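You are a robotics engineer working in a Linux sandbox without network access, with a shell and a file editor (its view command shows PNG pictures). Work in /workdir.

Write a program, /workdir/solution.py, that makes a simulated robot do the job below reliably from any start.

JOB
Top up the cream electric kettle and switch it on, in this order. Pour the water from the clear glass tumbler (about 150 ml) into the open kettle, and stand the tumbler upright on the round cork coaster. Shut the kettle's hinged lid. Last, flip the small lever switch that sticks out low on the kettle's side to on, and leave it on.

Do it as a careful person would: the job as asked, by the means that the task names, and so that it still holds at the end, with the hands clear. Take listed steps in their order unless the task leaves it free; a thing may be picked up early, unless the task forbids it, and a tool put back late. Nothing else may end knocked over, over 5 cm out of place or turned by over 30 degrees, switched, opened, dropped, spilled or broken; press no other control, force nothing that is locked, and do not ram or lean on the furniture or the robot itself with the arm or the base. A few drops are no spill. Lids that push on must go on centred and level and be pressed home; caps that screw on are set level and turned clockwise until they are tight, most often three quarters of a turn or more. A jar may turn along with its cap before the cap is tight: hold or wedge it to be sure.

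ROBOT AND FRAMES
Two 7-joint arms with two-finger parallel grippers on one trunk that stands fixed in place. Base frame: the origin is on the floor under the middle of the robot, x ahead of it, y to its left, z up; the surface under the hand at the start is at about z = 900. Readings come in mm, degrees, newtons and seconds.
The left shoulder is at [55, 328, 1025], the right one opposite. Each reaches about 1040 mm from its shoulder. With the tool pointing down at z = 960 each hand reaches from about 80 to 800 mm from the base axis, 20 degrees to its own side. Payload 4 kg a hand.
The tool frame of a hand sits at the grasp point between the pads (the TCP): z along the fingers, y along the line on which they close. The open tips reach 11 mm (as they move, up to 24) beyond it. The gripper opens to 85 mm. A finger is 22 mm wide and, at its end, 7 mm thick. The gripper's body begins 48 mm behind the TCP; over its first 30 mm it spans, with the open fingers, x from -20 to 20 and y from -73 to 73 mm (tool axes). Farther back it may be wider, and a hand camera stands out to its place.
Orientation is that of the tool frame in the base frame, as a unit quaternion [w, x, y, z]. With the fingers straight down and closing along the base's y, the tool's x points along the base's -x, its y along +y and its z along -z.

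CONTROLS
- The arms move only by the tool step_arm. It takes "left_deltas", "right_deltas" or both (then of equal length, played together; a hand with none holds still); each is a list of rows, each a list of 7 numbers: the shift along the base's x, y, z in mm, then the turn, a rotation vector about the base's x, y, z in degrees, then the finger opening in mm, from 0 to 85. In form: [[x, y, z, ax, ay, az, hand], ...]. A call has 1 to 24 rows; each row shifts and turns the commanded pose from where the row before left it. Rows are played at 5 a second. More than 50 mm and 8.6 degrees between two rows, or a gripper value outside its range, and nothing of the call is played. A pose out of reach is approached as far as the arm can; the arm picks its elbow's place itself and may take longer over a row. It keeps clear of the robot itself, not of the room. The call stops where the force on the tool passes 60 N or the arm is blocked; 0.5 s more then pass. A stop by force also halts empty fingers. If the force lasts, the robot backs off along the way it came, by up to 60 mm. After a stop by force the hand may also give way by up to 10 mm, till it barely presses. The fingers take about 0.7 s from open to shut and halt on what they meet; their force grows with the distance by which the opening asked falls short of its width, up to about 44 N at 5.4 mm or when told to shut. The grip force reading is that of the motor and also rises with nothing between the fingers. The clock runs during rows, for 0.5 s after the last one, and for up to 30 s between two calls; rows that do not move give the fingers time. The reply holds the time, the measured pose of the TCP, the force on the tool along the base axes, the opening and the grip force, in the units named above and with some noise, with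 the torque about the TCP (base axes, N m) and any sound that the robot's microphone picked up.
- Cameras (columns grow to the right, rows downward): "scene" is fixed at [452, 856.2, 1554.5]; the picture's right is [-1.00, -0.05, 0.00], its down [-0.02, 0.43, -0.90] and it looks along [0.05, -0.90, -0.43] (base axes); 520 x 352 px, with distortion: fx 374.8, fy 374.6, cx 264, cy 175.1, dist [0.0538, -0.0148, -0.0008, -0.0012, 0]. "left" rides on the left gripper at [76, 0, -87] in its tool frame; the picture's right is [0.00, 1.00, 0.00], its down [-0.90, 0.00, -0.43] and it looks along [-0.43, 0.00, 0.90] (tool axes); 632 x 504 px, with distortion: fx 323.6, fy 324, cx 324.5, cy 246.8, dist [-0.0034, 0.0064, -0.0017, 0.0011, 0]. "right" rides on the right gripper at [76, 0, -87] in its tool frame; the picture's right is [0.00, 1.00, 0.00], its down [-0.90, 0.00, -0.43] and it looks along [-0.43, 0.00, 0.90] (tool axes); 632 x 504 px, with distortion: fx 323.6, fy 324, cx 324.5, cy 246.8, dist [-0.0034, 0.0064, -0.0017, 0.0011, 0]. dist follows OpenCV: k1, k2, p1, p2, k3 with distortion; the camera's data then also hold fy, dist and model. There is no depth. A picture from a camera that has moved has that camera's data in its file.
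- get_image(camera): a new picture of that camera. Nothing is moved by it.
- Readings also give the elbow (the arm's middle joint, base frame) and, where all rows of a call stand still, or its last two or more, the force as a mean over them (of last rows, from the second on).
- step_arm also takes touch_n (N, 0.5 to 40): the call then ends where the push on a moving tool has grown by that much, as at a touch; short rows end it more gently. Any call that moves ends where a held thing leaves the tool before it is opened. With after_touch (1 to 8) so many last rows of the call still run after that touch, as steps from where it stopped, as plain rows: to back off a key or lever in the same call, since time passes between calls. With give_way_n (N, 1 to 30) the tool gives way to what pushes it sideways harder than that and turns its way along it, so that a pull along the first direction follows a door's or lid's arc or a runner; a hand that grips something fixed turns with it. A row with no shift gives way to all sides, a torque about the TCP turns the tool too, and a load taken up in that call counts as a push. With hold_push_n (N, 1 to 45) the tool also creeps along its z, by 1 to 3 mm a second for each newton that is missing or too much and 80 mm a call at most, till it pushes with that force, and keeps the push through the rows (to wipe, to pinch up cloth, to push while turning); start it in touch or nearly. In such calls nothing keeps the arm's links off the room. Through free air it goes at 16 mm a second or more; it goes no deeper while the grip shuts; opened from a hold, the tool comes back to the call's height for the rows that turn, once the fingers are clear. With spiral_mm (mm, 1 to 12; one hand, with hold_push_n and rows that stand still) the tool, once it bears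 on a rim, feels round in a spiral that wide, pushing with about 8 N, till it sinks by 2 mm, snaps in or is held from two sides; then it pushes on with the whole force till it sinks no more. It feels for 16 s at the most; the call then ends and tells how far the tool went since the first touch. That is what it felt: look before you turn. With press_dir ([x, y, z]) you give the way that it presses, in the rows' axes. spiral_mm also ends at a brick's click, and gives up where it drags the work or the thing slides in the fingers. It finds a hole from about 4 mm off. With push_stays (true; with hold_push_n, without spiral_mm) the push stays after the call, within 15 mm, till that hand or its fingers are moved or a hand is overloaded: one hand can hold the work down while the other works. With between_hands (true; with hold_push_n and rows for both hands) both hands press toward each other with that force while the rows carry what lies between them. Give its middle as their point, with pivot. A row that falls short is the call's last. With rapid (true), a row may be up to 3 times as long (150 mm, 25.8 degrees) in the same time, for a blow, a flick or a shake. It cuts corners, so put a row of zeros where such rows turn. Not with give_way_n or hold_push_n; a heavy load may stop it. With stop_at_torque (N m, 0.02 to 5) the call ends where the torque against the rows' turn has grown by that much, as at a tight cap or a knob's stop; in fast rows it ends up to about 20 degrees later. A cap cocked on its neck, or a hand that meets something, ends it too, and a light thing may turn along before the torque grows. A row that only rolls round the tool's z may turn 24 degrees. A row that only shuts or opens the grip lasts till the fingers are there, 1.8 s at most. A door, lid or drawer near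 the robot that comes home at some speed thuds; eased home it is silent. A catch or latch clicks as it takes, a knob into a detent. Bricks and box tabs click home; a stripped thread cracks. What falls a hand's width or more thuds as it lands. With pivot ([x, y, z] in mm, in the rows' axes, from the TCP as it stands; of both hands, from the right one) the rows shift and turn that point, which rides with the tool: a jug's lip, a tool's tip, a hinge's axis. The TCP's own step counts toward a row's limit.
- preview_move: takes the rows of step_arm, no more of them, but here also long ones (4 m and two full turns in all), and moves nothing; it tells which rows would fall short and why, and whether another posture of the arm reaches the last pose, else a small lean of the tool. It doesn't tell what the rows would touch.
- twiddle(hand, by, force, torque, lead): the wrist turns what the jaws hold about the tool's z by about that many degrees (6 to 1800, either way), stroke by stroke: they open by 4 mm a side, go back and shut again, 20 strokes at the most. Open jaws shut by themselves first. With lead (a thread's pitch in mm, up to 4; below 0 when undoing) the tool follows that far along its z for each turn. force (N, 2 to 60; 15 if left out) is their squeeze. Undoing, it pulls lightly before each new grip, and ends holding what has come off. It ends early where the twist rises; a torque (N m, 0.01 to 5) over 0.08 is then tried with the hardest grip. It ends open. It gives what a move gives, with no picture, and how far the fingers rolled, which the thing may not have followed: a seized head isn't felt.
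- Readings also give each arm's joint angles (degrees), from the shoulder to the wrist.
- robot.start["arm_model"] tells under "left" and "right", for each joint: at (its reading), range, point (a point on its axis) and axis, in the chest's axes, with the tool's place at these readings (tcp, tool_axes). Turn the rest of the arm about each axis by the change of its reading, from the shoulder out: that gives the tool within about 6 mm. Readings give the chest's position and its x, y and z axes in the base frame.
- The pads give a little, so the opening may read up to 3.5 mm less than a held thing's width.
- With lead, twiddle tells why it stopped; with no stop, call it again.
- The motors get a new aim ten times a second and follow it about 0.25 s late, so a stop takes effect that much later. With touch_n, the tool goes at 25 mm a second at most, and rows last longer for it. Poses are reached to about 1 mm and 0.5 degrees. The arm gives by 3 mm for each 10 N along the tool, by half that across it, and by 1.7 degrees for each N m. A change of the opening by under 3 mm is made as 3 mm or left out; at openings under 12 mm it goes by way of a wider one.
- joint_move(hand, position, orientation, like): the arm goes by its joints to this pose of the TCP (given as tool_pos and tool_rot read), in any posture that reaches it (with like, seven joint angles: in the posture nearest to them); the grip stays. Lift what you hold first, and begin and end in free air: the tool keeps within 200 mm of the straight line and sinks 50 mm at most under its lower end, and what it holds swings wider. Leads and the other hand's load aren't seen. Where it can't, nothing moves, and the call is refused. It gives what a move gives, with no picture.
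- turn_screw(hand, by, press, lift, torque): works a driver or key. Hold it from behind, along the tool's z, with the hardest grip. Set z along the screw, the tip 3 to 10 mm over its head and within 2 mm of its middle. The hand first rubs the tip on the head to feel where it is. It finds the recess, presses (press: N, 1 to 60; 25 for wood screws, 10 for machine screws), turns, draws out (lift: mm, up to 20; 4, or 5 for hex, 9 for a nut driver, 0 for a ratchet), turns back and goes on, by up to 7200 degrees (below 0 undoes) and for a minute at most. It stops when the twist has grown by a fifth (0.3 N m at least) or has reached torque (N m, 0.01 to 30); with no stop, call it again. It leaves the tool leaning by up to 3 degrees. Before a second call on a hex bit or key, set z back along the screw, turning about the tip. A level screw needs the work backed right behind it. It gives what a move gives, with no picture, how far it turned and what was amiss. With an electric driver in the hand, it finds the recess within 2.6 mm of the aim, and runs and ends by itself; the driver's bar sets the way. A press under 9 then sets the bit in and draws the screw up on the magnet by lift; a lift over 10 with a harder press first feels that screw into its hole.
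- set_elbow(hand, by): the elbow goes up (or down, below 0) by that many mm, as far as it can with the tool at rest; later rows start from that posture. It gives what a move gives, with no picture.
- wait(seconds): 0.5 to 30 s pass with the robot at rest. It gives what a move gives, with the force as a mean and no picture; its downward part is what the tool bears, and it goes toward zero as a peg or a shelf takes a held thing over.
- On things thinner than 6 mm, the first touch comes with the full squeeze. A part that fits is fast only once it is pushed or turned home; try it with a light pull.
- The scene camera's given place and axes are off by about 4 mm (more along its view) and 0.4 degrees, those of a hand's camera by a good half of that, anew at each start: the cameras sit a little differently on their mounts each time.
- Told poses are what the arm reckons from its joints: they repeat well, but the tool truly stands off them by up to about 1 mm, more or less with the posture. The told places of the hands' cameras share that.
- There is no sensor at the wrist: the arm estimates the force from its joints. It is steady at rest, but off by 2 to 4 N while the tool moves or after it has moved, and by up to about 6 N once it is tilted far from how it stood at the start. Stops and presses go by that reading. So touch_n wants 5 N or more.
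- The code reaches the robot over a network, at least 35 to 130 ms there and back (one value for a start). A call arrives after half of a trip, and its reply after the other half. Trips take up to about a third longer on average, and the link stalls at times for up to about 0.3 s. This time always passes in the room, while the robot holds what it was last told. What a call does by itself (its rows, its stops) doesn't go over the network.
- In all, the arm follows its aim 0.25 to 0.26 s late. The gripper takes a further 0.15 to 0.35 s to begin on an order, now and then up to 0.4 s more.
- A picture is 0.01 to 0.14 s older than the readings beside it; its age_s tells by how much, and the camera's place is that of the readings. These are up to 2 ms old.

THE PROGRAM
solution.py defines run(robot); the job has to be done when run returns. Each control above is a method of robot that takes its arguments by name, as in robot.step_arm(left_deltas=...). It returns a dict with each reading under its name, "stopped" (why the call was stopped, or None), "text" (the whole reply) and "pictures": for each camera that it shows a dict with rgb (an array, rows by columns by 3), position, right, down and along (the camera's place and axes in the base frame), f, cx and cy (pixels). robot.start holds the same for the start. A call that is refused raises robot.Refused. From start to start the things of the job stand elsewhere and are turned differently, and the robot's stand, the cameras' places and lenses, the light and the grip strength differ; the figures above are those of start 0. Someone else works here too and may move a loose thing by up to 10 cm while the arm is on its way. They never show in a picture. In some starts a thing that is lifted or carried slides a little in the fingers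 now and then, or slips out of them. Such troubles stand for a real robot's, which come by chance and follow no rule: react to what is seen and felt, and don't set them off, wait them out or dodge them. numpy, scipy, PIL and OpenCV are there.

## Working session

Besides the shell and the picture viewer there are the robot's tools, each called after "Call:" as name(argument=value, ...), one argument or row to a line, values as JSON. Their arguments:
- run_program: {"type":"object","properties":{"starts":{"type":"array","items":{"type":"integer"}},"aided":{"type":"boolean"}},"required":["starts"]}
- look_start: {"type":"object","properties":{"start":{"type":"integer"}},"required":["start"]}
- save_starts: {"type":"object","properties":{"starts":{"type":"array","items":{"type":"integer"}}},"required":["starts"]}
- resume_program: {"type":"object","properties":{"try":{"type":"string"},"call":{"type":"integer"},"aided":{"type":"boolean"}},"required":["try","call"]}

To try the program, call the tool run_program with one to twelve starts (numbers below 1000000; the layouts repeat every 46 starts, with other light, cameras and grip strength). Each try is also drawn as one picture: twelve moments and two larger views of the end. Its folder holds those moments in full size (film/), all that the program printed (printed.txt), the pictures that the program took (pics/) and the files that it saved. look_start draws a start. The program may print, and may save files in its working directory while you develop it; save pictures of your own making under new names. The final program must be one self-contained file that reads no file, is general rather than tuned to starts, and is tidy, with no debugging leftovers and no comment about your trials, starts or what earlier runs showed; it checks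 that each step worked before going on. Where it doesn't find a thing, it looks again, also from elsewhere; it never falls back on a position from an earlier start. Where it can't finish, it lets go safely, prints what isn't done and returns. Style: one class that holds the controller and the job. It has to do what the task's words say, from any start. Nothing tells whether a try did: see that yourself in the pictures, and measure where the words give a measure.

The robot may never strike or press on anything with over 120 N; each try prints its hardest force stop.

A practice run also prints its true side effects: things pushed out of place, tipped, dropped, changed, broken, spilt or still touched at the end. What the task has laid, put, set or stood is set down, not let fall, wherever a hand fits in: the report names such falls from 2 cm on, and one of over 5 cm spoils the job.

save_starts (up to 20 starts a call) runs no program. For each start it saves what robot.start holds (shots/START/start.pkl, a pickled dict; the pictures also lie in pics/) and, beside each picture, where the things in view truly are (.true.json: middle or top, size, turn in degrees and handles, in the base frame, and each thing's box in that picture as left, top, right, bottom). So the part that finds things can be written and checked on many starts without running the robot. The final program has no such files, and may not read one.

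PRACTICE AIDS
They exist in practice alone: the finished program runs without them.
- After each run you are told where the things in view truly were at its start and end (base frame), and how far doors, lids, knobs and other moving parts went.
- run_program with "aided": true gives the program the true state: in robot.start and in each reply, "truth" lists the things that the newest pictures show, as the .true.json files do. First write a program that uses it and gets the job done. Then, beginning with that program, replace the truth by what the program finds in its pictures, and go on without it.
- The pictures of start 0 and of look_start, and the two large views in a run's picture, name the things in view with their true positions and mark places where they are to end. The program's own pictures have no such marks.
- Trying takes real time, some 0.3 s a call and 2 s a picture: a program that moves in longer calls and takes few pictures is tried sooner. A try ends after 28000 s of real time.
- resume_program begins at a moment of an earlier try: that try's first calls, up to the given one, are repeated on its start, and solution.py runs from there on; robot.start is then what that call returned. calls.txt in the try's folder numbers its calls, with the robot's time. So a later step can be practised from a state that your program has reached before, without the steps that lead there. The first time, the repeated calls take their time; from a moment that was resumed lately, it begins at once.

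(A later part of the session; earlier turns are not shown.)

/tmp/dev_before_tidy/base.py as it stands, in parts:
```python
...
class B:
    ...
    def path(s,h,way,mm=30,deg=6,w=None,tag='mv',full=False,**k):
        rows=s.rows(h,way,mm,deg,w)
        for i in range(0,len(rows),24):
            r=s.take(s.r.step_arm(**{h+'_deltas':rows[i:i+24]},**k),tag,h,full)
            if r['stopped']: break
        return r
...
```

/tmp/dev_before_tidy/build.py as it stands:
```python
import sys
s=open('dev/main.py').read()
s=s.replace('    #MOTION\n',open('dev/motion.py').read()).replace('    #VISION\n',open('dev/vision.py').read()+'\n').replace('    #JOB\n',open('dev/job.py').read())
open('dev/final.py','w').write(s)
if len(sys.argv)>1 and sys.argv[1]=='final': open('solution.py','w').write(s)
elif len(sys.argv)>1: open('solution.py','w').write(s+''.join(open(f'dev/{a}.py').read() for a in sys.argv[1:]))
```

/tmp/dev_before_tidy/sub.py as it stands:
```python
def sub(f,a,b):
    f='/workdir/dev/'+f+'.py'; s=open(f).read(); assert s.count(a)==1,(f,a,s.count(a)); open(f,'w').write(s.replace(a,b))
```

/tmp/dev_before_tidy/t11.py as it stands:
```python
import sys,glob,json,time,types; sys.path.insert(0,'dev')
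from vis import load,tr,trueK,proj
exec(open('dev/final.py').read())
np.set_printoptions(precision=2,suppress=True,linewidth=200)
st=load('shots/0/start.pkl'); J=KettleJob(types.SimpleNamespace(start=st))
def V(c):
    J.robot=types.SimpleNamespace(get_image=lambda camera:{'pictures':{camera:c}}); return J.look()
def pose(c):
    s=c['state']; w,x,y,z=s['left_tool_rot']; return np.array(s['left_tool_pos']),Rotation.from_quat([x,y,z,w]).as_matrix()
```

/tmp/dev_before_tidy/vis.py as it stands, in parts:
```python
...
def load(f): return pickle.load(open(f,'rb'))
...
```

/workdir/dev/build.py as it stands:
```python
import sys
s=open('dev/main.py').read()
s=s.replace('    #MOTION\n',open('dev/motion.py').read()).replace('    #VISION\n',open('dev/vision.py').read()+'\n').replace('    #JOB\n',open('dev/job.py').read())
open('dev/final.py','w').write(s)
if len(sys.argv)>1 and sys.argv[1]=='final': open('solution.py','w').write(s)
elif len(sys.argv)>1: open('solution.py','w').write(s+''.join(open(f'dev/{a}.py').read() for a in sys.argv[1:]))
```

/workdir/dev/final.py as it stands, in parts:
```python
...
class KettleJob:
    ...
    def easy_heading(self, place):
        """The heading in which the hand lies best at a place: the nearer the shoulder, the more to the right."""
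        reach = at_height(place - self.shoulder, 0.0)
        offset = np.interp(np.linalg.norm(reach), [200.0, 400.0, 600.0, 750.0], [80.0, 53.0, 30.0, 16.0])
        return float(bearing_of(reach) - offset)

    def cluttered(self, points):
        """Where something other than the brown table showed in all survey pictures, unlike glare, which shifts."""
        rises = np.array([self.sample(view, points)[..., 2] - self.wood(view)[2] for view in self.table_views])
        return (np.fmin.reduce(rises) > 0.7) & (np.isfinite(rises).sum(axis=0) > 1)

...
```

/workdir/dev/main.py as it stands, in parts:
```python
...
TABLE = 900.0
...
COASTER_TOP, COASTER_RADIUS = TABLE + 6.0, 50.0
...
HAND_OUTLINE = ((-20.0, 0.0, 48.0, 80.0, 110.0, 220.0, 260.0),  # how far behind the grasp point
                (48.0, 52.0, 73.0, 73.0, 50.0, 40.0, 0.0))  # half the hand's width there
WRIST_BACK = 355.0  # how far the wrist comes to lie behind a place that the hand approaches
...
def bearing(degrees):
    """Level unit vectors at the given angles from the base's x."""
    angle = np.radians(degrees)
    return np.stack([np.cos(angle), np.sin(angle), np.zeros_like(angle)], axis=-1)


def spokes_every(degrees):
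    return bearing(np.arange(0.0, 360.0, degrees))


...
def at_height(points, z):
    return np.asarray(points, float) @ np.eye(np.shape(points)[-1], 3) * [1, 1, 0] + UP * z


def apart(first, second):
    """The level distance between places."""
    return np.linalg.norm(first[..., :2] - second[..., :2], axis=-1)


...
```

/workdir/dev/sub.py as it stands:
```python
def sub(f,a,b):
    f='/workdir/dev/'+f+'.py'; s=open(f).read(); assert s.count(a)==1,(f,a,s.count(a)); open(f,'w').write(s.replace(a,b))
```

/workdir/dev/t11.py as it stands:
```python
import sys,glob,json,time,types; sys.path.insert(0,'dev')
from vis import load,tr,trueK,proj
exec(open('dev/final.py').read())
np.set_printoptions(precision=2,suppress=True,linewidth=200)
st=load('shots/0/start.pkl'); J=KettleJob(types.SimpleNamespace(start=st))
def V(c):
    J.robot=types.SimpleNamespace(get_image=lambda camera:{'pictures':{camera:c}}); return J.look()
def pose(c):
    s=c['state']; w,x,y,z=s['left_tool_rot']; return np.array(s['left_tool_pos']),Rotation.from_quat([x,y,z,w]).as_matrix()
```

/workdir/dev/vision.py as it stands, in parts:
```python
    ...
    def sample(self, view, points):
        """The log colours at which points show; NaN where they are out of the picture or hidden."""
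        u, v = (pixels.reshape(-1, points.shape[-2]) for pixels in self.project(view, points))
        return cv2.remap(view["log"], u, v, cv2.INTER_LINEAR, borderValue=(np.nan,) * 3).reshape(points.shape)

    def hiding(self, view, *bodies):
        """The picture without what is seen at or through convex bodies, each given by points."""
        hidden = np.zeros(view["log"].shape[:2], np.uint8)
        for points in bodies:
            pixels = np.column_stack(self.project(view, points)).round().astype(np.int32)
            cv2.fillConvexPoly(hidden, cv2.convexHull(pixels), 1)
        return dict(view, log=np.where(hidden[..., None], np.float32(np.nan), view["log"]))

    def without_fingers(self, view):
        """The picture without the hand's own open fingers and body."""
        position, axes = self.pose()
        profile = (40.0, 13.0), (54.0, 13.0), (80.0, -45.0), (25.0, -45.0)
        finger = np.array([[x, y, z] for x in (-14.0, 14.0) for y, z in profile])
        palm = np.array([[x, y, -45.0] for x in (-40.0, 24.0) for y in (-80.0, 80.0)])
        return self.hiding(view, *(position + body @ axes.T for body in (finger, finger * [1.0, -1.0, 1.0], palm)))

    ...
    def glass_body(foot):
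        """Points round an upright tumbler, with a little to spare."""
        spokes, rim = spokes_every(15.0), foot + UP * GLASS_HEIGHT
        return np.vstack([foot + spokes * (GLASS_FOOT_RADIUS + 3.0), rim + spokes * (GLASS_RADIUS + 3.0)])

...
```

View /workdir/dev/m1.png

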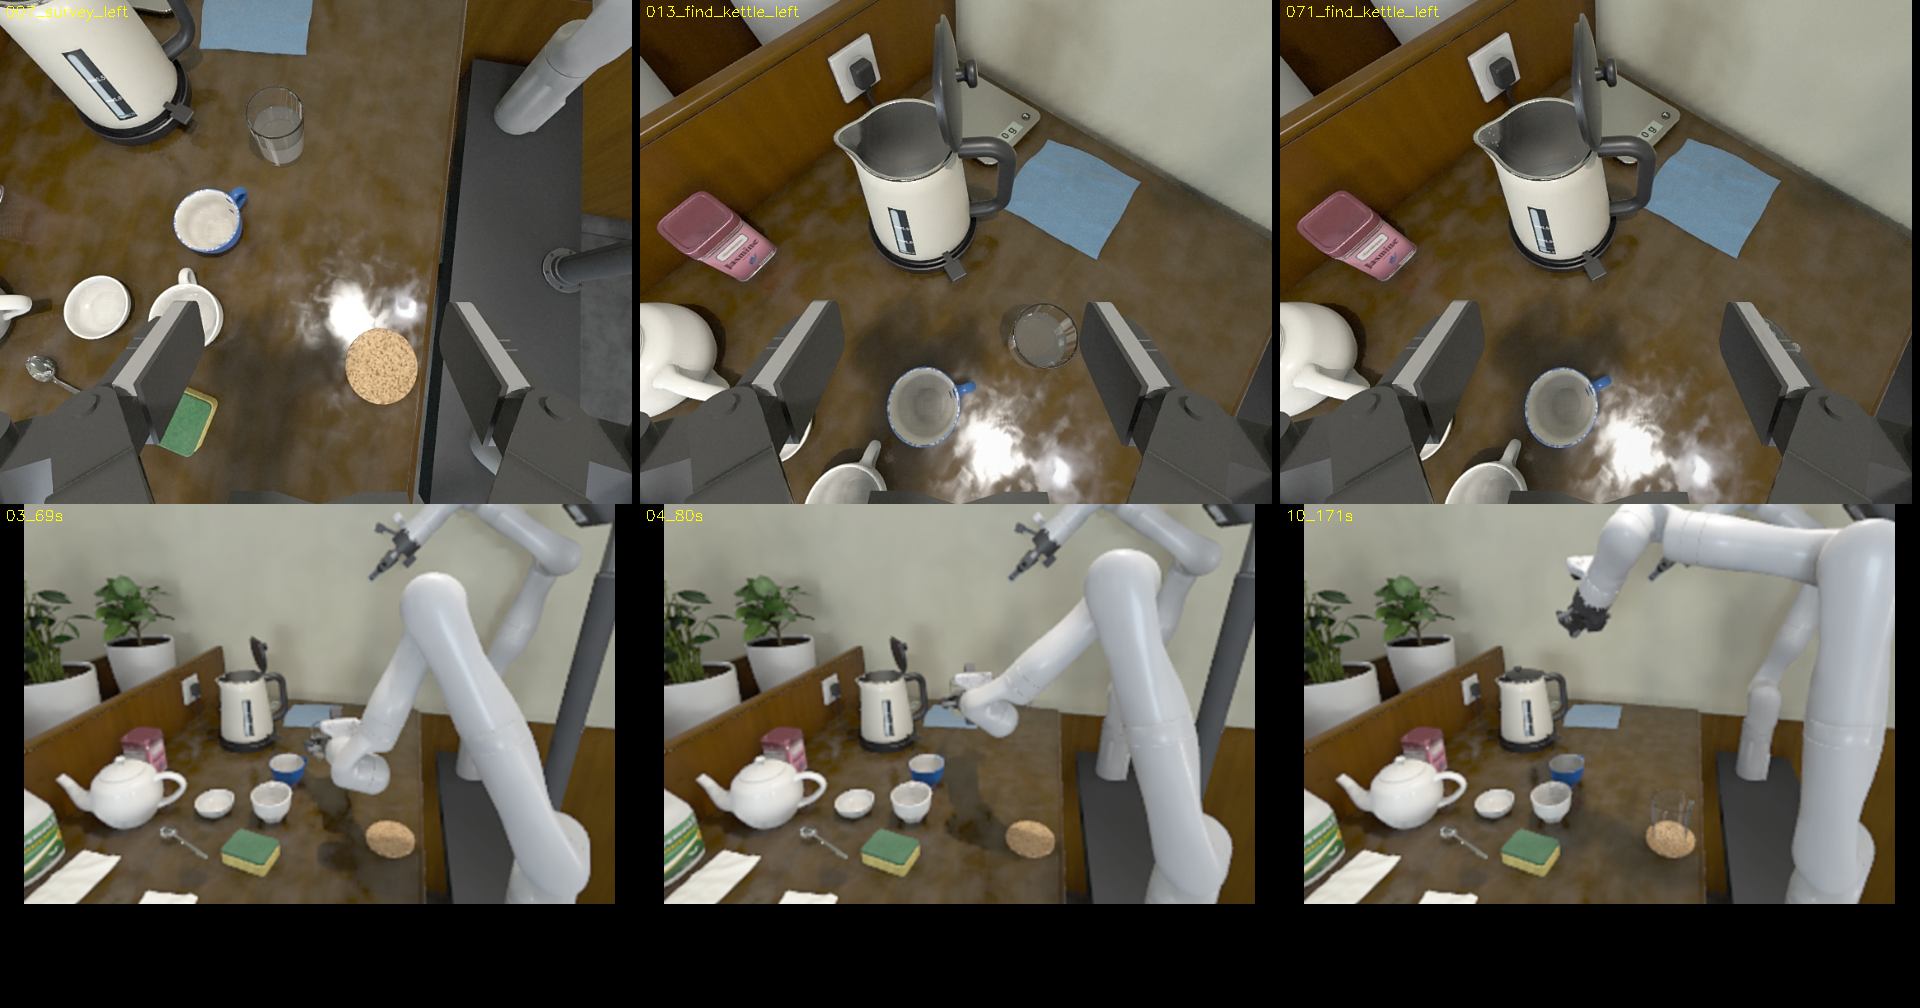

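```bash
cd /workdir && cat > dev/t25.py <<'E'
exec(open('dev/t11.py').read())
import re
def prep(d):
    views=[]
    for f in sorted(glob.glob(d+'/*_survey_left.pkl'))[:3]+sorted(glob.glob(d+'/*_find_kettle_left.pkl'))[:1]:
        c=load(f); J.readings.update(c['state']); views.append(J.without_fingers(V(c)))
    pl=[np.array([float(x) for x in m.split()]) for m in re.findall(r'clear_heading \[([^\]]*)\]',open(d+'/printed.txt').read())]
    g,co=pl[0],pl[-1]
    cork = co + (COASTER_RADIUS + 6.0) * spokes_every(15.0)
    J.table_views=[J.hiding(v,J.glass_body(g),cork) for v in views]
    return g,co
def head(place,outline,margin,w):
    easy = J.easy_heading(place)
    headings = easy + np.arange(-15.0, 66.0, 2.5)
    back, aside = map(np.ravel, np.meshgrid(np.arange(-20.0, 260.0, 5.0), np.arange(-110.0, 111.0, 5.0)))
    depth = np.clip((np.interp(back, *outline) + margin - np.abs(aside)) / margin, 0.0, 1.5)
    points = at_height(place, TABLE + 50.0) - back[:, None] * bearing(headings)[:, None] + aside[:, None] * bearing(headings + 90.0)[:, None]
    cramped = apart(place - WRIST_BACK * bearing(headings), J.shoulder) < 300.0
    cl=J.cluttered(points) @ depth ** 2
    costs = cl + w * np.abs(headings - easy) + 1000.0 * cramped
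    i=np.argmin(costs)
    return f"{headings[i]-easy:5.1f}({cl[i]:4.1f})"
O2=((-20.0, 0.0, 48.0, 110.0, 140.0, 220.0, 260.0),(48.0, 52.0, 73.0, 73.0, 50.0, 40.0, 0.0))
if __name__=='__main__':
  for d in sorted(glob.glob('runs/009_*')+glob.glob('runs/01[01256]_*')):
    try: g,co=prep(d)
    except Exception as e: print(d,e); continue
    r=[[head(p,o,m,w) for o,m,w in((HAND_OUTLINE,25.,.15),(O2,25.,.15),(O2,30.,.1))] for p in(g,co)]
    if any(x.strip()!='0.0( 0.0)' for y in r for x in y): print(d[5:],g[:2],*r[0],'|',co[:2],*r[1])
E
python3 dev/t25.py
cat > dev/t26.py <<'E'
__name__='x'
exec(open('dev/t25.py').read())
ims=[]
for d in('runs/016_start109','runs/010_start17','runs/015_start59'):
    g,co=prep(d)
    grid=np.stack(np.meshgrid(np.arange(700,300,-1.),np.arange(300,-200,-1.),indexing='ij'),-1)
    cl=J.cluttered(at_height(grid,950.))
    im=np.exp(np.nan_to_num(J.sample(J.table_views[1],at_height(grid,950.))))[...,::-1].clip(0,255).astype(np.uint8).copy()
    im[cl]=im[cl]//2+np.uint8([0,0,127]); ims.append(im)
cv2.imwrite('dev/m2.png',np.hstack(ims))
E
python3 dev/t26.py
```

```text
010_start12 [ 549. -152.]   7.5( 1.1)  22.5( 0.2)  22.5( 0.6) | [326. 142.]   0.0( 0.0)   0.0( 0.0)   0.0( 0.0)
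010_start17 [510. -76.]   7.5( 4.8)  50.0( 0.0)  50.0( 0.0) | [306. 227.]   0.0( 0.0)   0.0( 0.0)   0.0( 0.0)
015_start51 [ 480. -271.]   0.0( 0.0)   0.0( 0.0)   0.0( 0.1) | [336. 191.]   0.0( 0.0)   0.0( 0.0)   0.0( 0.0)
015_start59 [549. -81.]  37.5( 0.2)  37.5( 0.2)  37.5( 0.5) | [297.  81.]   0.0( 0.0)   0.0( 0.0)   0.0( 0.0)
015_start79 [ 449. -367.]   2.5( 0.5)   2.5( 0.5)   5.0( 0.7) | [407. -98.]   0.0( 0.0)   0.0( 0.0)   0.0( 0.0)
016_start104 [ 549. -148.]  12.5( 0.7)  25.0( 0.2)  27.5( 0.2) | [328. 145.]   0.0( 0.0)   0.0( 0.0)   0.0( 0.0)
016_start109 [516. -75.]   2.5( 3.3)   7.5( 3.5)  50.0( 0.0) | [311. 230.]   0.0( 0.0)   0.0( 0.0)   0.0( 0.0)
```

View /workdir/dev/m2.png

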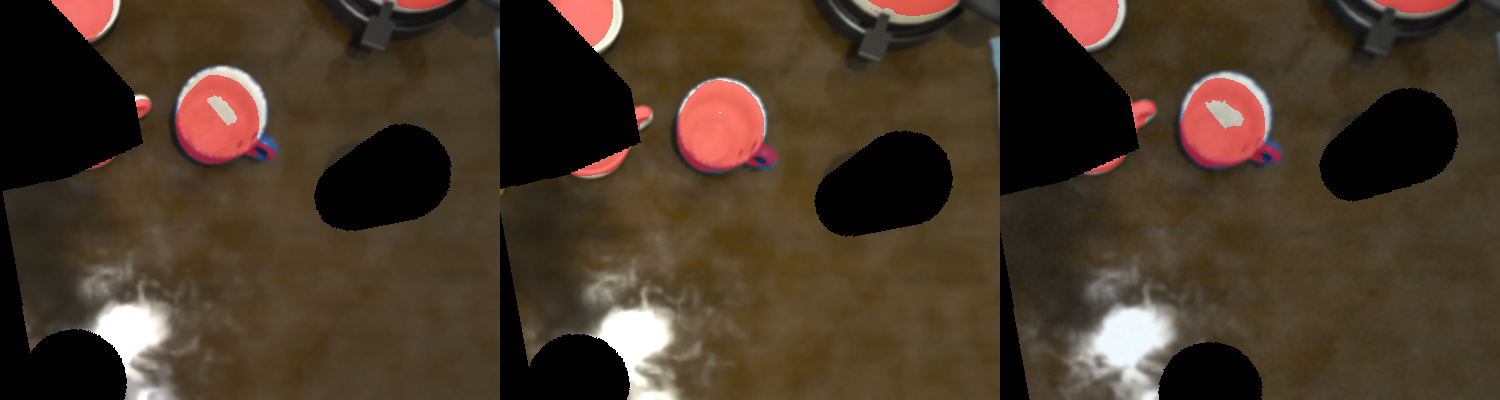

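```bash
cd /workdir && cat > dev/e3.py <<'E'
import sys; sys.path.insert(0,'dev')
from sub import sub
sub('main','''HAND_OUTLINE = ((-20.0, 0.0, 48.0, 80.0, 110.0, 220.0, 260.0),  # how far behind the grasp point
                (48.0, 52.0, 73.0, 73.0, 50.0, 40.0, 0.0))  # half the hand's width there
''','''HAND_OUTLINE = ((-20.0, 0.0, 48.0, 110.0, 140.0, 220.0, 260.0),  # how far behind the grasp point
                (48.0, 52.0, 73.0, 73.0, 50.0, 40.0, 0.0))  # half the width that the hand sweeps there
''')
sub('job','''np.arange(-100.0, 101.0, 5.0)))''','''np.arange(-105.0, 106.0, 5.0)))''')
sub('job','''*HAND_OUTLINE) + 25.0 - np.abs(aside)) / 25.0''','''*HAND_OUTLINE) + 30.0 - np.abs(aside)) / 30.0''')
sub('job','''+ 0.15 * np.abs(headings - easy)''','''+ 0.1 * np.abs(headings - easy)''')
E
python3 dev/e3.py && python3 dev/build.py wrap
```

```text
(no output)
```

Call:
run_program(
  starts=[109,63,155,58,150,105],
)

```text
start 109: the program ran to its end; ended at 204 s after 98 calls; force stops 0; side effects: none; picture: runs/017_start109/film.png
truly, at the start (base frame, mm): tumbler middle [513.0, -76.0, 946.0], turned 76.0 degrees; electric kettle middle [746.0, -140.0, 1014.0], turned -140.0 degrees; coaster top [308.0, 227.0, 906.0], turned -75.0 degrees; kettle lid middle [729.0, -155.0, 1172.0], turned to 82.0 degrees (shut 0.0, open 82.0); kettle switch middle [665.0, -82.0, 938.0], turned to 0.0 degrees (shut 0.0, open 14.0); blue cloth middle [614.0, -339.0, 901.0], its own corners [[509.0, -255.0, 902.0], [526.0, -442.0, 902.0], [714.0, -416.0, 901.0], [693.0, -232.0, 902.0]], 95% lying open; coaster middle [308.0, 227.0, 903.0], turned -75.0 degrees; sponge middle [570.0, 335.0, 916.0]; teacup middle [575.0, 200.0, 931.0], turned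 -70.0 degrees; kitchen scale tare button middle [774.0, -420.0, 919.0], slid to -0.0 (shut 0.0, open 2.0); teacup middle [570.0, 70.0, 931.0], turned -120.0 degrees; creased tissue middle [667.0, 496.0, 902.0], its own corners [[617.0, 549.0, 903.0], [626.0, 437.0, 900.0], [718.0, 443.0, 902.0], [711.0, 554.0, 902.0]], 100% lying open; kettle base middle [770.0, -120.0, 911.0], turned -140.0 degrees; dip dish middle [705.0, 220.0, 915.0], turned -90.0 degrees; kitchen scale middle [860.0, -365.0, 909.0], turned -90.0 degrees; teaspoon middle [720.0, 330.0, 907.0], turned -20.0 degrees
truly, at the end (base frame, mm): tumbler middle [310.0, 224.0, 952.0], turned 5.0 degrees; electric kettle middle [746.0, -140.0, 1014.0], turned -140.0 degrees; coaster top [308.0, 227.0, 906.0], turned -75.0 degrees; kettle lid middle [768.0, -123.0, 1115.0], turned to -0.0 degrees (shut 0.0, open 82.0); kettle switch middle [667.0, -82.0, 928.0], turned to 14.0 degrees (shut 0.0, open 14.0); teacup middle [570.0, 70.0, 931.0], turned -120.0 degrees; teacup middle [575.0, 200.0, 931.0], turned -70.0 degrees; dip dish middle [705.0, 220.0, 915.0], turned -90.0 degrees
truly, parts that move: kettle lid turns from 0 (shut) to 82 (open) degrees: 82 at the start, -0 to 82 on the way, -0 at the end; kettle switch turns from 0 (shut) to 14 (open) degrees: 0 at the start, 0 to 14 on the way, 14 at the end; kitchen scale tare button slides from 0 (shut) to 2 (open) mm: -0 at the start, -0 to -0 on the way, -0 at the end

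start 63: the program ran to its end; ended at 201 s after 97 calls; force stops 0; side effects: none; picture: runs/017_start63/film.png
truly, at the start (base frame, mm): tumbler middle [513.0, -76.0, 946.0], turned 76.0 degrees; electric kettle middle [746.0, -140.0, 1014.0], turned -140.0 degrees; coaster top [308.0, 227.0, 906.0], turned -75.0 degrees; kettle lid middle [729.0, -155.0, 1172.0], turned to 82.0 degrees (shut 0.0, open 82.0); kettle switch middle [665.0, -82.0, 938.0], turned to 0.0 degrees (shut 0.0, open 14.0); coaster middle [308.0, 227.0, 903.0], turned -75.0 degrees; sponge middle [570.0, 335.0, 916.0]; teacup middle [575.0, 200.0, 931.0], turned -70.0 degrees; blue cloth middle [614.0, -339.0, 901.0], its own corners [[509.0, -255.0, 902.0], [526.0, -442.0, 902.0], [714.0, -416.0, 901.0], [693.0, -232.0, 902.0]], 95% lying open; teacup middle [570.0, 70.0, 931.0], turned -120.0 degrees; creased tissue middle [667.0, 496.0, 902.0], its own corners [[617.0, 549.0, 903.0], [626.0, 437.0, 900.0], [718.0, 443.0, 902.0], [711.0, 554.0, 902.0]], 100% lying open; dip dish middle [705.0, 220.0, 915.0], turned -90.0 degrees; teaspoon middle [720.0, 330.0, 907.0], turned -20.0 degrees
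truly, at the end (base frame, mm): tumbler middle [309.0, 226.0, 952.0], turned 4.0 degrees; electric kettle middle [746.0, -140.0, 1014.0], turned -140.0 degrees; coaster top [308.0, 227.0, 906.0], turned -75.0 degrees; kettle lid middle [768.0, -123.0, 1115.0], turned to -0.0 degrees (shut 0.0, open 82.0); kettle switch middle [667.0, -82.0, 928.0], turned to 14.0 degrees (shut 0.0, open 14.0); teacup middle [570.0, 70.0, 931.0], turned -120.0 degrees; teacup middle [575.0, 200.0, 931.0], turned -70.0 degrees; dip dish middle [705.0, 220.0, 915.0], turned -90.0 degrees
truly, parts that move: kettle lid turns from 0 (shut) to 82 (open) degrees: 82 at the start, -0 to 82 on the way, -0 at the end; kettle switch turns from 0 (shut) to 14 (open) degrees: 0 at the start, 0 to 14 on the way, 14 at the end; kitchen scale tare button slides from 0 (shut) to 2 (open) mm: -0 at the start, -0 to -0 on the way, -0 at the end

start 155: the program ran to its end; ended at 202 s after 96 calls; force stops 0; side effects: none; picture: runs/017_start155/film.png
truly, at the start (base frame, mm): tumbler middle [513.0, -76.0, 946.0], turned 76.0 degrees; electric kettle middle [746.0, -140.0, 1014.0], turned -140.0 degrees; coaster top [308.0, 227.0, 906.0], turned -75.0 degrees; kettle lid middle [729.0, -155.0, 1172.0], turned to 82.0 degrees (shut 0.0, open 82.0); kettle switch middle [665.0, -82.0, 938.0], turned to 0.0 degrees (shut 0.0, open 14.0); coaster middle [308.0, 227.0, 903.0], turned -75.0 degrees; sponge middle [570.0, 335.0, 916.0]; teacup middle [575.0, 200.0, 931.0], turned -70.0 degrees; blue cloth middle [614.0, -339.0, 901.0], its own corners [[509.0, -255.0, 902.0], [526.0, -442.0, 902.0], [714.0, -416.0, 901.0], [693.0, -232.0, 902.0]], 95% lying open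; teacup middle [570.0, 70.0, 931.0], turned -120.0 degrees; creased tissue middle [667.0, 496.0, 902.0], its own corners [[617.0, 549.0, 903.0], [626.0, 437.0, 900.0], [718.0, 443.0, 902.0], [711.0, 554.0, 902.0]], 100% lying open; dip dish middle [705.0, 220.0, 915.0], turned -90.0 degrees; teaspoon middle [720.0, 330.0, 907.0], turned -20.0 degrees
truly, at the end (base frame, mm): tumbler middle [306.0, 222.0, 952.0], turned 2.0 degrees; electric kettle middle [746.0, -140.0, 1014.0], turned -140.0 degrees; coaster top [308.0, 227.0, 906.0], turned -75.0 degrees; kettle lid middle [768.0, -123.0, 1115.0], turned to -0.0 degrees (shut 0.0, open 82.0); kettle switch middle [667.0, -82.0, 928.0], turned to 14.0 degrees (shut 0.0, open 14.0); teacup middle [570.0, 70.0, 931.0], turned -120.0 degrees; teacup middle [575.0, 200.0, 931.0], turned -70.0 degrees; dip dish middle [705.0, 220.0, 915.0], turned -90.0 degrees
truly, parts that move: kettle lid turns from 0 (shut) to 82 (open) degrees: 82 at the start, -0 to 82 on the way, -0 at the end; kettle switch turns from 0 (shut) to 14 (open) degrees: 0 at the start, 0 to 14 on the way, 14 at the end; kitchen scale tare button slides from 0 (shut) to 2 (open) mm: -0 at the start, -0 to -0 on the way, -0 at the end

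start 58: the program ran to its end; ended at 203 s after 98 calls; force stops 0; side effects: none; picture: runs/017_start58/film.png
truly, at the start (base frame, mm): tumbler middle [548.0, -146.0, 946.0], turned 82.0 degrees; electric kettle middle [746.0, -190.0, 1014.0], turned -140.0 degrees; coaster top [327.0, 147.0, 906.0], turned -49.0 degrees; kettle lid middle [729.0, -205.0, 1172.0], turned to 82.0 degrees (shut 0.0, open 82.0); kettle switch middle [665.0, -132.0, 938.0], turned to 0.0 degrees (shut 0.0, open 14.0); sponge middle [570.0, 285.0, 916.0]; coaster middle [327.0, 147.0, 903.0], turned -49.0 degrees; teacup middle [575.0, 150.0, 931.0], turned -70.0 degrees; blue cloth middle [614.0, -389.0, 901.0], its own corners [[509.0, -305.0, 902.0], [526.0, -492.0, 902.0], [714.0, -466.0, 901.0], [693.0, -282.0, 902.0]], 95% lying open; creased tissue middle [667.0, 446.0, 902.0], its own corners [[617.0, 499.0, 903.0], [626.0, 387.0, 900.0], [718.0, 393.0, 902.0], [711.0, 504.0, 902.0]], 100% lying open; teacup middle [570.0, 20.0, 931.0], turned -120.0 degrees; dip dish middle [705.0, 170.0, 915.0], turned -90.0 degrees; teaspoon middle [720.0, 280.0, 907.0], turned -20.0 degrees
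truly, at the end (base frame, mm): tumbler middle [327.0, 144.0, 952.0], turned 24.0 degrees; electric kettle middle [746.0, -190.0, 1014.0], turned -140.0 degrees; coaster top [327.0, 147.0, 906.0], turned -49.0 degrees; kettle lid middle [768.0, -173.0, 1115.0], turned to -0.0 degrees (shut 0.0, open 82.0); kettle switch middle [667.0, -132.0, 928.0], turned to 14.0 degrees (shut 0.0, open 14.0); teacup middle [570.0, 20.0, 931.0], turned -120.0 degrees; teacup middle [575.0, 150.0, 931.0], turned -70.0 degrees; dip dish middle [705.0, 170.0, 915.0], turned -90.0 degrees
truly, parts that move: kettle lid turns from 0 (shut) to 82 (open) degrees: 82 at the start, -0 to 82 on the way, -0 at the end; kettle switch turns from 0 (shut) to 14 (open) degrees: 0 at the start, 0 to 14 on the way, 14 at the end; kitchen scale tare button slides from 0 (shut) to 2 (open) mm: -0 at the start, -0 to -0 on the way, -0 at the end

start 150: the program ran to its end; ended at 199 s after 98 calls; force stops 0; side effects: none; picture: runs/017_start150/film.png
truly, at the start (base frame, mm): tumbler middle [548.0, -146.0, 946.0], turned 82.0 degrees; electric kettle middle [746.0, -190.0, 1014.0], turned -140.0 degrees; coaster top [327.0, 147.0, 906.0], turned -49.0 degrees; kettle lid middle [729.0, -205.0, 1172.0], turned to 82.0 degrees (shut 0.0, open 82.0); kettle switch middle [665.0, -132.0, 938.0], turned to 0.0 degrees (shut 0.0, open 14.0); sponge middle [570.0, 285.0, 916.0]; coaster middle [327.0, 147.0, 903.0], turned -49.0 degrees; teacup middle [575.0, 150.0, 931.0], turned -70.0 degrees; blue cloth middle [614.0, -389.0, 901.0], its own corners [[509.0, -305.0, 902.0], [526.0, -492.0, 902.0], [714.0, -466.0, 901.0], [693.0, -282.0, 902.0]], 95% lying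 open; creased tissue middle [667.0, 446.0, 902.0], its own corners [[617.0, 499.0, 903.0], [626.0, 387.0, 900.0], [718.0, 393.0, 902.0], [711.0, 504.0, 902.0]], 100% lying open; teacup middle [570.0, 20.0, 931.0], turned -120.0 degrees; dip dish middle [705.0, 170.0, 915.0], turned -90.0 degrees; teaspoon middle [720.0, 280.0, 907.0], turned -20.0 degrees
truly, at the end (base frame, mm): tumbler middle [326.0, 146.0, 952.0], turned 24.0 degrees; electric kettle middle [746.0, -190.0, 1014.0], turned -140.0 degrees; coaster top [327.0, 147.0, 906.0], turned -49.0 degrees; kettle lid middle [768.0, -173.0, 1115.0], turned to -0.0 degrees (shut 0.0, open 82.0); kettle switch middle [667.0, -132.0, 928.0], turned to 14.0 degrees (shut 0.0, open 14.0); teacup middle [570.0, 20.0, 931.0], turned -120.0 degrees; teacup middle [575.0, 150.0, 931.0], turned -70.0 degrees; dip dish middle [705.0, 170.0, 915.0], turned -90.0 degrees
truly, parts that move: kettle lid turns from 0 (shut) to 82 (open) degrees: 82 at the start, -0 to 82 on the way, -0 at the end; kettle switch turns from 0 (shut) to 14 (open) degrees: 0 at the start, 0 to 14 on the way, 14 at the end; kitchen scale tare button slides from 0 (shut) to 2 (open) mm: -0 at the start, -0 to -0 on the way, -0 at the end

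start 105: the program ran to its end; ended at 196 s after 96 calls; force stops 0; side effects: none; picture: runs/017_start105/film.png
truly, at the start (base frame, mm): tumbler middle [548.0, -77.0, 946.0], turned 111.0 degrees; electric kettle middle [746.0, -140.0, 1014.0], turned -140.0 degrees; coaster top [297.0, 84.0, 906.0], turned 162.0 degrees; kettle lid middle [729.0, -155.0, 1172.0], turned to 82.0 degrees (shut 0.0, open 82.0); kettle switch middle [665.0, -82.0, 938.0], turned to 0.0 degrees (shut 0.0, open 14.0); blue cloth middle [614.0, -339.0, 901.0], its own corners [[509.0, -255.0, 902.0], [526.0, -442.0, 902.0], [714.0, -416.0, 901.0], [693.0, -232.0, 902.0]], 95% lying open; sponge middle [570.0, 335.0, 916.0]; teacup middle [575.0, 200.0, 931.0], turned -70.0 degrees; coaster middle [297.0, 84.0, 903.0], turned 162.0 degrees; kitchen scale tare button middle [774.0, -420.0, 919.0], slid to -0.0 (shut 0.0, open 2.0); teacup middle [570.0, 70.0, 931.0], turned -120.0 degrees; creased tissue middle [667.0, 496.0, 902.0], its own corners [[617.0, 549.0, 903.0], [626.0, 437.0, 900.0], [718.0, 443.0, 902.0], [711.0, 554.0, 902.0]], 100% lying open; kettle base middle [770.0, -120.0, 911.0], turned -140.0 degrees; dip dish middle [705.0, 220.0, 915.0], turned -90.0 degrees; kitchen scale middle [860.0, -365.0, 909.0], turned -90.0 degrees; teaspoon middle [720.0, 330.0, 907.0], turned -20.0 degrees
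truly, at the end (base frame, mm): tumbler middle [296.0, 86.0, 952.0], turned 27.0 degrees; electric kettle middle [746.0, -140.0, 1014.0], turned -140.0 degrees; coaster top [297.0, 84.0, 906.0], turned 162.0 degrees; kettle lid middle [768.0, -123.0, 1115.0], turned to -0.0 degrees (shut 0.0, open 82.0); kettle switch middle [667.0, -82.0, 928.0], turned to 14.0 degrees (shut 0.0, open 14.0); teacup middle [570.0, 70.0, 931.0], turned -120.0 degrees; teacup middle [575.0, 200.0, 931.0], turned -70.0 degrees; dip dish middle [705.0, 220.0, 915.0], turned -90.0 degrees
truly, parts that move: kettle lid turns from 0 (shut) to 82 (open) degrees: 82 at the start, -0 to 82 on the way, -0 at the end; kettle switch turns from 0 (shut) to 14 (open) degrees: 0 at the start, 0 to 14 on the way, 14 at the end; kitchen scale tare button slides from 0 (shut) to 2 (open) mm: -0 at the start, -0 to -0 on the way, -0 at the end
```

```bash
cd /workdir && python3 dev/rep.py 017 | grep -v "^  rate" | cut -c1-200; grep -n -i "refused\|stopped\|MOVED\|thud\|click" runs/017*/printed.txt | cut -c1-220 | head -30; sed -n 20,40p runs/017_start109/printed.txt | cut -c1-150
```

```text
== runs/017_start58 done 4 ['cpu 30']
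  coaster [327 149] 0.89 [324 147] 0.37 [759 -184] 0.00 [651 -228] 0.17 | [327 148] 0.84 [327 150] 0.90 | head -66 -> -39 -97 -> -97
  kettle [771 -168] 0.7 0.77 0.61 [769 -167] 118.8 0.69 0.20 | held min 0.79 grips [48 -1 0 0] | bend 18.0 108.0 q5 156.0 q7 160.0 elbow 1270 lamp ['True']
== runs/017_start63 done 4 ['cpu 30']
  coaster [310 226] 0.82 [309 227] 0.54 [289 -256] 0.17 [653 -182] 0.17 | [309 225] 0.80 [309 225] 0.88 | head -70 -> -20 -92 -> -92
  kettle [772 -120] 0.3 0.76 0.57 [773 -119] 112.3 0.79 0.38 | held min 0.77 grips [48 -1 0 0] | bend 22.0 108.0 q5 150.0 q7 150.0 elbow 1280 lamp ['True']
== runs/017_start105 done 4 ['cpu 30']
  coaster [297 84] 0.93 [297 82] 0.80 [651 -151] 0.18 [648 -175] 0.17 | [295 81] 0.85 [295 79] 0.94 | head -66 -> -24 -106 -> -106
  kettle [771 -124] 0.8 0.84 0.73 [775 -115] 112.1 0.69 0.36 | held min 0.81 grips [48 1 0 0] | bend 22.0 108.0 q5 151.0 q7 152.0 elbow 1281 lamp ['True']
== runs/017_start109 done 4 ['cpu 30']
  coaster [308 231] 0.89 [310 234] 0.61 [384 13] 0.00 [656 -183] 0.19 | [311 230] 0.84 [310 233] 0.90 | head -70 -> -20 -91 -> -91
  kettle [776 -118] 0.3 0.70 0.60 [768 -123] 112.6 0.79 0.38 | held min 0.79 grips [48 -0 0 0] | bend 23.0 108.0 q5 148.0 q7 148.0 elbow 1282 lamp ['True']
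== runs/017_start150 done 4 ['cpu 31']
  coaster [326 149] 0.90 [323 147] 0.38 [756 -184] 0.00 [647 -228] 0.16 | [327 148] 0.83 [327 148] 0.91 | head -66 -> -39 -96 -> -96
  kettle [769 -169] 0.9 0.82 0.67 [772 -169] 118.5 0.68 0.19 | held min 0.79 grips [48 -1 0 0] | bend 17.0 108.0 q5 156.0 q7 160.0 elbow 1267 lamp ['True']
== runs/017_start155 done 4 ['cpu 30']
  coaster [309 222] 0.89 [306 225] 0.61 [757 -135] 0.00 [654 -188] 0.18 | [307 222] 0.81 [307 224] 0.92 | head -71 -> -21 -93 -> -93
  kettle [773 -124] 0.6 0.78 0.65 [771 -117] 112.0 0.75 0.39 | held min 0.81 grips [48 -1 0 0] | bend 23.0 108.0 q5 152.0 q7 152.0 elbow 1282 lamp ['True']
runs/017_start105/printed.txt:97:#67 step_ t143 p[295.  82. 950.] q[  2.  40.  12. 131. 114. -84.  -6.] F[-3.  0. -0.] w75.1 e1348 stopped in row 12 (left hand): the force on the tool changed by as much as was asked; the
runs/017_start105/printed.txt:98:#68 step_ t144 p[295.  82. 950.] q[  2.  40.  12. 131. 114. -84.  -6.] F[-3. -0.  0.] w74.9 e1348 stopped in row 3 (left hand): the force on the tool changed by as much as was asked; the 
runs/017_start105/printed.txt:112:#80 step_ t170 p[ 762.  -69. 1150.] q[  27.   36.    8.   64.  133.  -32. -129.] F[-2.  2.  1.] w0.0 e1365  click
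runs/017_start105/printed.txt:113:#81 step_ t173 p[ 762.  -68. 1142.] q[  26.   36.    7.   66.  132.  -30. -127.] F[-3.  0.  3.] w0.0 e1365 stopped in row 11 (left hand): the force on the tool changed by as much as was 
runs/017_start105/printed.txt:114:#82 step_ t174 p[ 762.  -68. 1142.] q[  27.   36.    8.   65.  132.  -31. -127.] F[-2.  2.  4.] w0.0 e1365 stopped in row 6 (left hand): the force on the tool changed by as much as was a
runs/017_start105/printed.txt:124:#91 step_ t189 p[663. -75. 957.] q[ 27.  40.   5.  88. 102. -28. -82.] F[-1.  0.  1.] w0.0 e1349  click
runs/017_start109/printed.txt:99:#69 step_ t151 p[310. 230. 949.] q[-30.  40.  11. 131. 129. -84.  -3.] F[ 3.  3. -3.] w75.3 e1348 stopped in row 13 (left hand): the force on the tool changed by as much as was asked; the
runs/017_start109/printed.txt:100:#70 step_ t152 p[310. 230. 949.] q[-30.  40.  11. 131. 129. -84.  -3.] F[ 4.  2. -3.] w75.3 e1348 stopped in row 3 (left hand): the force on the tool changed by as much as was asked; the
runs/017_start109/printed.txt:114:#82 step_ t178 p[ 763.  -70. 1149.] q[  25.   36.    5.   63.  135.  -32. -129.] F[ 1.  2. -2.] w0.0 e1364  click
runs/017_start109/printed.txt:115:#83 step_ t181 p[ 763.  -70. 1145.] q[  25.   36.    4.   64.  134.  -31. -127.] F[ 3.  1. -3.] w0.0 e1363 stopped in row 10 (left hand): the force on the tool changed by as much as was 
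runs/017_start109/printed.txt:116:#84 step_ t183 p[ 762.  -70. 1144.] q[  25.   36.    4.   65.  133.  -31. -126.] F[ 3.  1. -3.] w0.0 e1364 stopped in row 7 (left hand): the force on the tool changed by as much as was a
runs/017_start109/printed.txt:126:#93 step_ t197 p[663. -74. 958.] q[ 26.  40.   5.  88. 102. -30. -81.] F[2. 3. 1.] w0.0 e1348  click
runs/017_start150/printed.txt:97:#68 step_ t144 p[327. 147. 950.] q[-12.  40.  12. 131. 118. -84.  -5.] F[4. 1. 2.] w75.6 e1349 stopped in row 12 (left hand): the force on the tool changed by as much as was asked; the co
runs/017_start150/printed.txt:98:#69 step_ t145 p[327. 147. 950.] q[-12.  40.  12. 131. 118. -84.  -5.] F[3. 1. 2.] w75.6 e1349 stopped in row 3 (left hand): the force on the tool changed by as much as was asked; the com
runs/017_start150/printed.txt:113:#82 step_ t172 p[ 760. -118. 1150.] q[  34.   39.   15.   58.  134.  -33. -136.] F[1. 2. 5.] w0.0 e1350  click
runs/017_start150/printed.txt:114:#83 step_ t175 p[ 760. -117. 1142.] q[  34.   39.   14.   60.  132.  -32. -134.] F[-0.  2.  5.] w0.0 e1351 stopped in row 12 (left hand): the force on the tool changed by as much as was 
runs/017_start150/printed.txt:115:#84 step_ t177 p[ 760. -118. 1142.] q[  35.   39.   15.   60.  132.  -32. -134.] F[0. 4. 5.] w0.0 e1350 stopped in row 7 (left hand): the force on the tool changed by as much as was aske
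runs/017_start150/printed.txt:125:#93 step_ t192 p[ 661. -125.  956.] q[ 32.  42.   6.  84. 106. -25. -91.] F[1. 3. 3.] w0.0 e1338  click
runs/017_start155/printed.txt:97:#67 step_ t149 p[306. 222. 950.] q[-28.  40.  11. 131. 129. -85.  -3.] F[-1. -2.  4.] w75.7 e1348 stopped in row 13 (left hand): the force on the tool changed by as much as was asked; the
runs/017_start155/printed.txt:98:#68 step_ t150 p[307. 222. 950.] q[-28.  40.  11. 131. 129. -85.  -4.] F[ 0. -1.  4.] w75.7 e1348 stopped in row 3 (left hand): the force on the tool changed by as much as was asked; the 
runs/017_start155/printed.txt:112:#80 step_ t176 p[ 761.  -69. 1148.] q[  26.   36.    7.   64.  133.  -32. -128.] F[-1. -0.  3.] w0.0 e1365  click
runs/017_start155/printed.txt:113:#81 step_ t179 p[ 761.  -69. 1142.] q[  26.   36.    7.   65.  132.  -31. -127.] F[-2.  1.  4.] w0.0 e1365 stopped in row 9 (left hand): the force on the tool changed by as much as was a
runs/017_start155/printed.txt:114:#82 step_ t181 p[ 761.  -69. 1142.] q[  26.   36.    7.   66.  131.  -30. -126.] F[-2.  1.  5.] w0.0 e1365 stopped in row 6 (left hand): the force on the tool changed by as much as was a
runs/017_start155/printed.txt:124:#91 step_ t195 p[662. -75. 957.] q[ 26.  40.   5.  88. 103. -29. -83.] F[-1. -0.  5.] w0.0 e1349  click
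runs/017_start58/printed.txt:97:#68 step_ t144 p[327. 147. 951.] q[-12.  40.  11. 131. 118. -84.  -6.] F[ 5. -0.  5.] w75.6 e1349 stopped in row 12 (left hand): the force on the tool changed by as much as was asked; the 
runs/017_start58/printed.txt:98:#69 step_ t145 p[327. 147. 951.] q[-12.  40.  11. 131. 118. -84.  -6.] F[5. 0. 5.] w75.6 e1349 stopped in row 3 (left hand): the force on the tool changed by as much as was asked; the comm
runs/017_start58/printed.txt:113:#82 step_ t174 p[ 760. -117. 1149.] q[  34.   39.   15.   59.  134.  -33. -135.] F[3. 0. 2.] w0.0 e1351  click
runs/017_start58/printed.txt:114:#83 step_ t177 p[ 760. -116. 1140.] q[  34.   39.   14.   60.  132.  -31. -133.] F[2. 0. 4.] w0.0 e1351 stopped in row 11 (left hand): the force on the tool changed by as much as was aske
runs/017_start58/printed.txt:115:#84 step_ t180 p[ 760. -116. 1140.] q[  34.   39.   15.   61.  132.  -31. -133.] F[3. 1. 4.] w0.0 e1351 stopped in row 8 (left hand): the force on the tool changed by as much as was asked
runs/017_start58/printed.txt:125:#93 step_ t195 p[ 662. -121.  956.] q[ 31.  42.   5.  84. 105. -26. -89.] F[3. 1. 4.] w0.0 e1338  click
      clear_heading [516. -75. 900.] easy -70 -> -20
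#15 joint t61 p[ 538.  -23. 1185.] q[ 28.   9.  12. 101. 109. -42. -93.] F[ 4.  0. -3.] w85.1 e1440  
#16 joint t65 p[ 515.  -75. 1080.] q[ 28.  24.  11. 115.  70. -56. -42.] F[ 2.  3. -2.] w85.1 e1409  
#17 joint t67 p[ 493.  -67. 1080.] q[ 41.  17.  12. 128.  36. -44. -24.] F[ 6. -0. -3.] w85.1 e1428  
#18 joint t71 p[ 471.  -59. 1080.] q[ 65.  14.  18. 133. -15. -39.   4.] F[ 2.  1. -4.] w85.1 e1433  
#19 joint t74 p[ 449.  -51. 1080.] q[ 80.  17.  15. 129. -62. -49.  29.] F[ 0.  1. -2.] w85.1 e1428  
      fit_standing_glass [508. -75.] 0.92
#21 step_ t76 p[440. -50. 994.] q[ 78.  31.  11. 134. -54. -59.   9.] F[ 2.  0. -3.] w85.1 e1386  
      fit_standing_glass [510. -75.] 0.91
#23 step_ t79 p[472. -61. 956.] q[ 73.  38.  11. 131. -46. -60.   3.] F[ 2.  1. -3.] w85.1 e1355  
      fit_standing_glass [510. -75.] 0.78
#25 step_ t81 p[511. -75. 944.] q[ 69.  42.  12. 126. -42. -58.   3.] F[ 0.  1. -3.] w85.1 e1338  
      fit_standing_glass [510. -75.] 0.71
#27 step_ t83 p[510. -75. 944.] q[ 70.  42.  12. 126. -43. -58.   3.] F[ 1.  2. -4.] w75.3 e1338  
      fit_held_glass [51.  0. -1.  2.] 0.88
#29 step_ t85 p[509. -75. 964.] q[ 70.  38.  13. 126. -44. -55.   6.] F[ 3.  2. -7.] w75.3 e1354  
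#30 step_ t87 p[ 511.  -76. 1081.] q[ 74.  22.  18. 120. -56. -41.  28.] F[ 3.  2. -8.] w75.3 e1415  
#31 joint t90 p[ 510.  -76. 1080.] q[ 56.  18.  12. 127. -11. -37.   3.] F[ 4.  2. -9.] w75.3 e1425  
#32 joint t93 p[ 510.  -75. 1081.] q[ 40.  18.  11. 125.  38. -43. -26.] F[ 5.  2. -7.] w75.3 e1423  
#33 joint t96 p[ 510.  -74. 1080.] q[ 28.  24.  12. 116.  70. -57. -42.] F[ 2. -0. -7.] w75.3 e1409  
      fit_held_glass [51.  1. -1.  2.] 0.98
```

View /workdir/runs/017_start109/film.png

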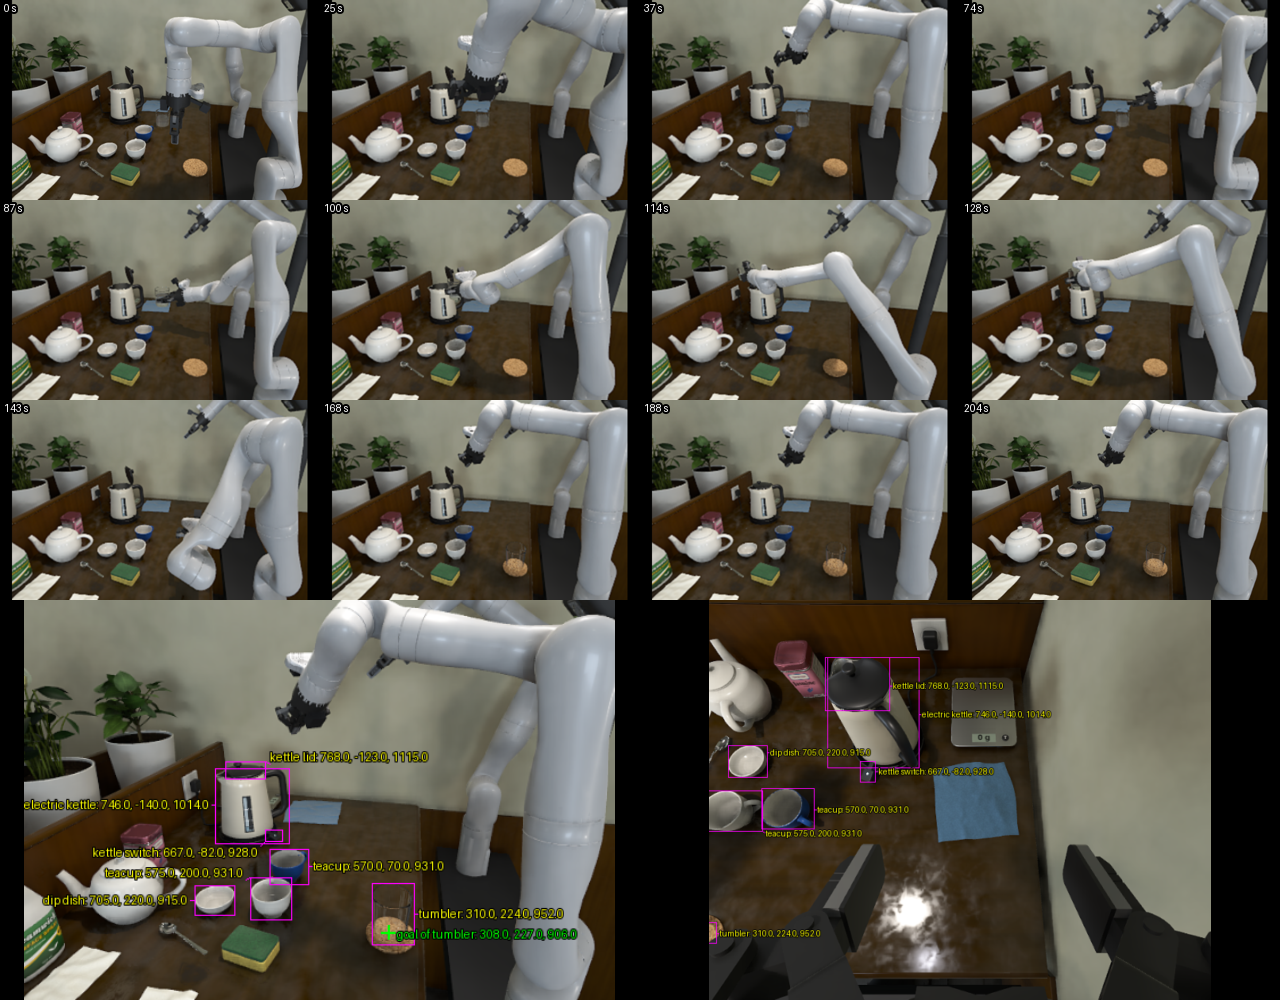

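```bash
cd /workdir && python3 dev/build.py final && python3 -c "import ast;ast.parse(open('solution.py').read())" && wc -l solution.py && grep -n -i "dbg\|truth\|pickle\|open(\|trial\|start [0-9]\|print(" solution.py; awk 'length>120' solution.py; tail -25 solution.py
```

```text
894 solution.py
884:                print("Done:", steps.pop(0)[0])
886:            print(f"Stopped, as {trouble}. Not done:", "; ".join(name for name, _ in steps))
890:            print(f"The hand isn't withdrawn, as {trouble}.")
        if position[2] < CARRY_Z:
            self.move([(at_height(position, CARRY_Z) - 30.0 * unit(at_height(axes[:, 2], 0.0)), axes)])
        position, heading, pitch = KETTLE_LOOKOUTS[0]
        self.travel(position, pointing(heading, pitch))

    def run(self):
        steps = [("pour the water into the kettle", lambda: self.with_tumbler(self.pour)),
                 ("stand the tumbler on the coaster", lambda: self.with_tumbler(self.stand_on_coaster)),
                 ("shut the lid", self.shut_lid),
                 ("switch the kettle on", self.switch_on)]
        try:
            self.survey()
            while steps:
                steps[0][1]()
                print("Done:", steps.pop(0)[0])
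        except (RuntimeError, self.robot.Refused) as trouble:
            print(f"Stopped, as {trouble}. Not done:", "; ".join(name for name, _ in steps))
        try:
            self.withdraw()
        except (RuntimeError, self.robot.Refused) as trouble:
            print(f"The hand isn't withdrawn, as {trouble}.")


def run(robot):
    KettleJob(robot).run()
```

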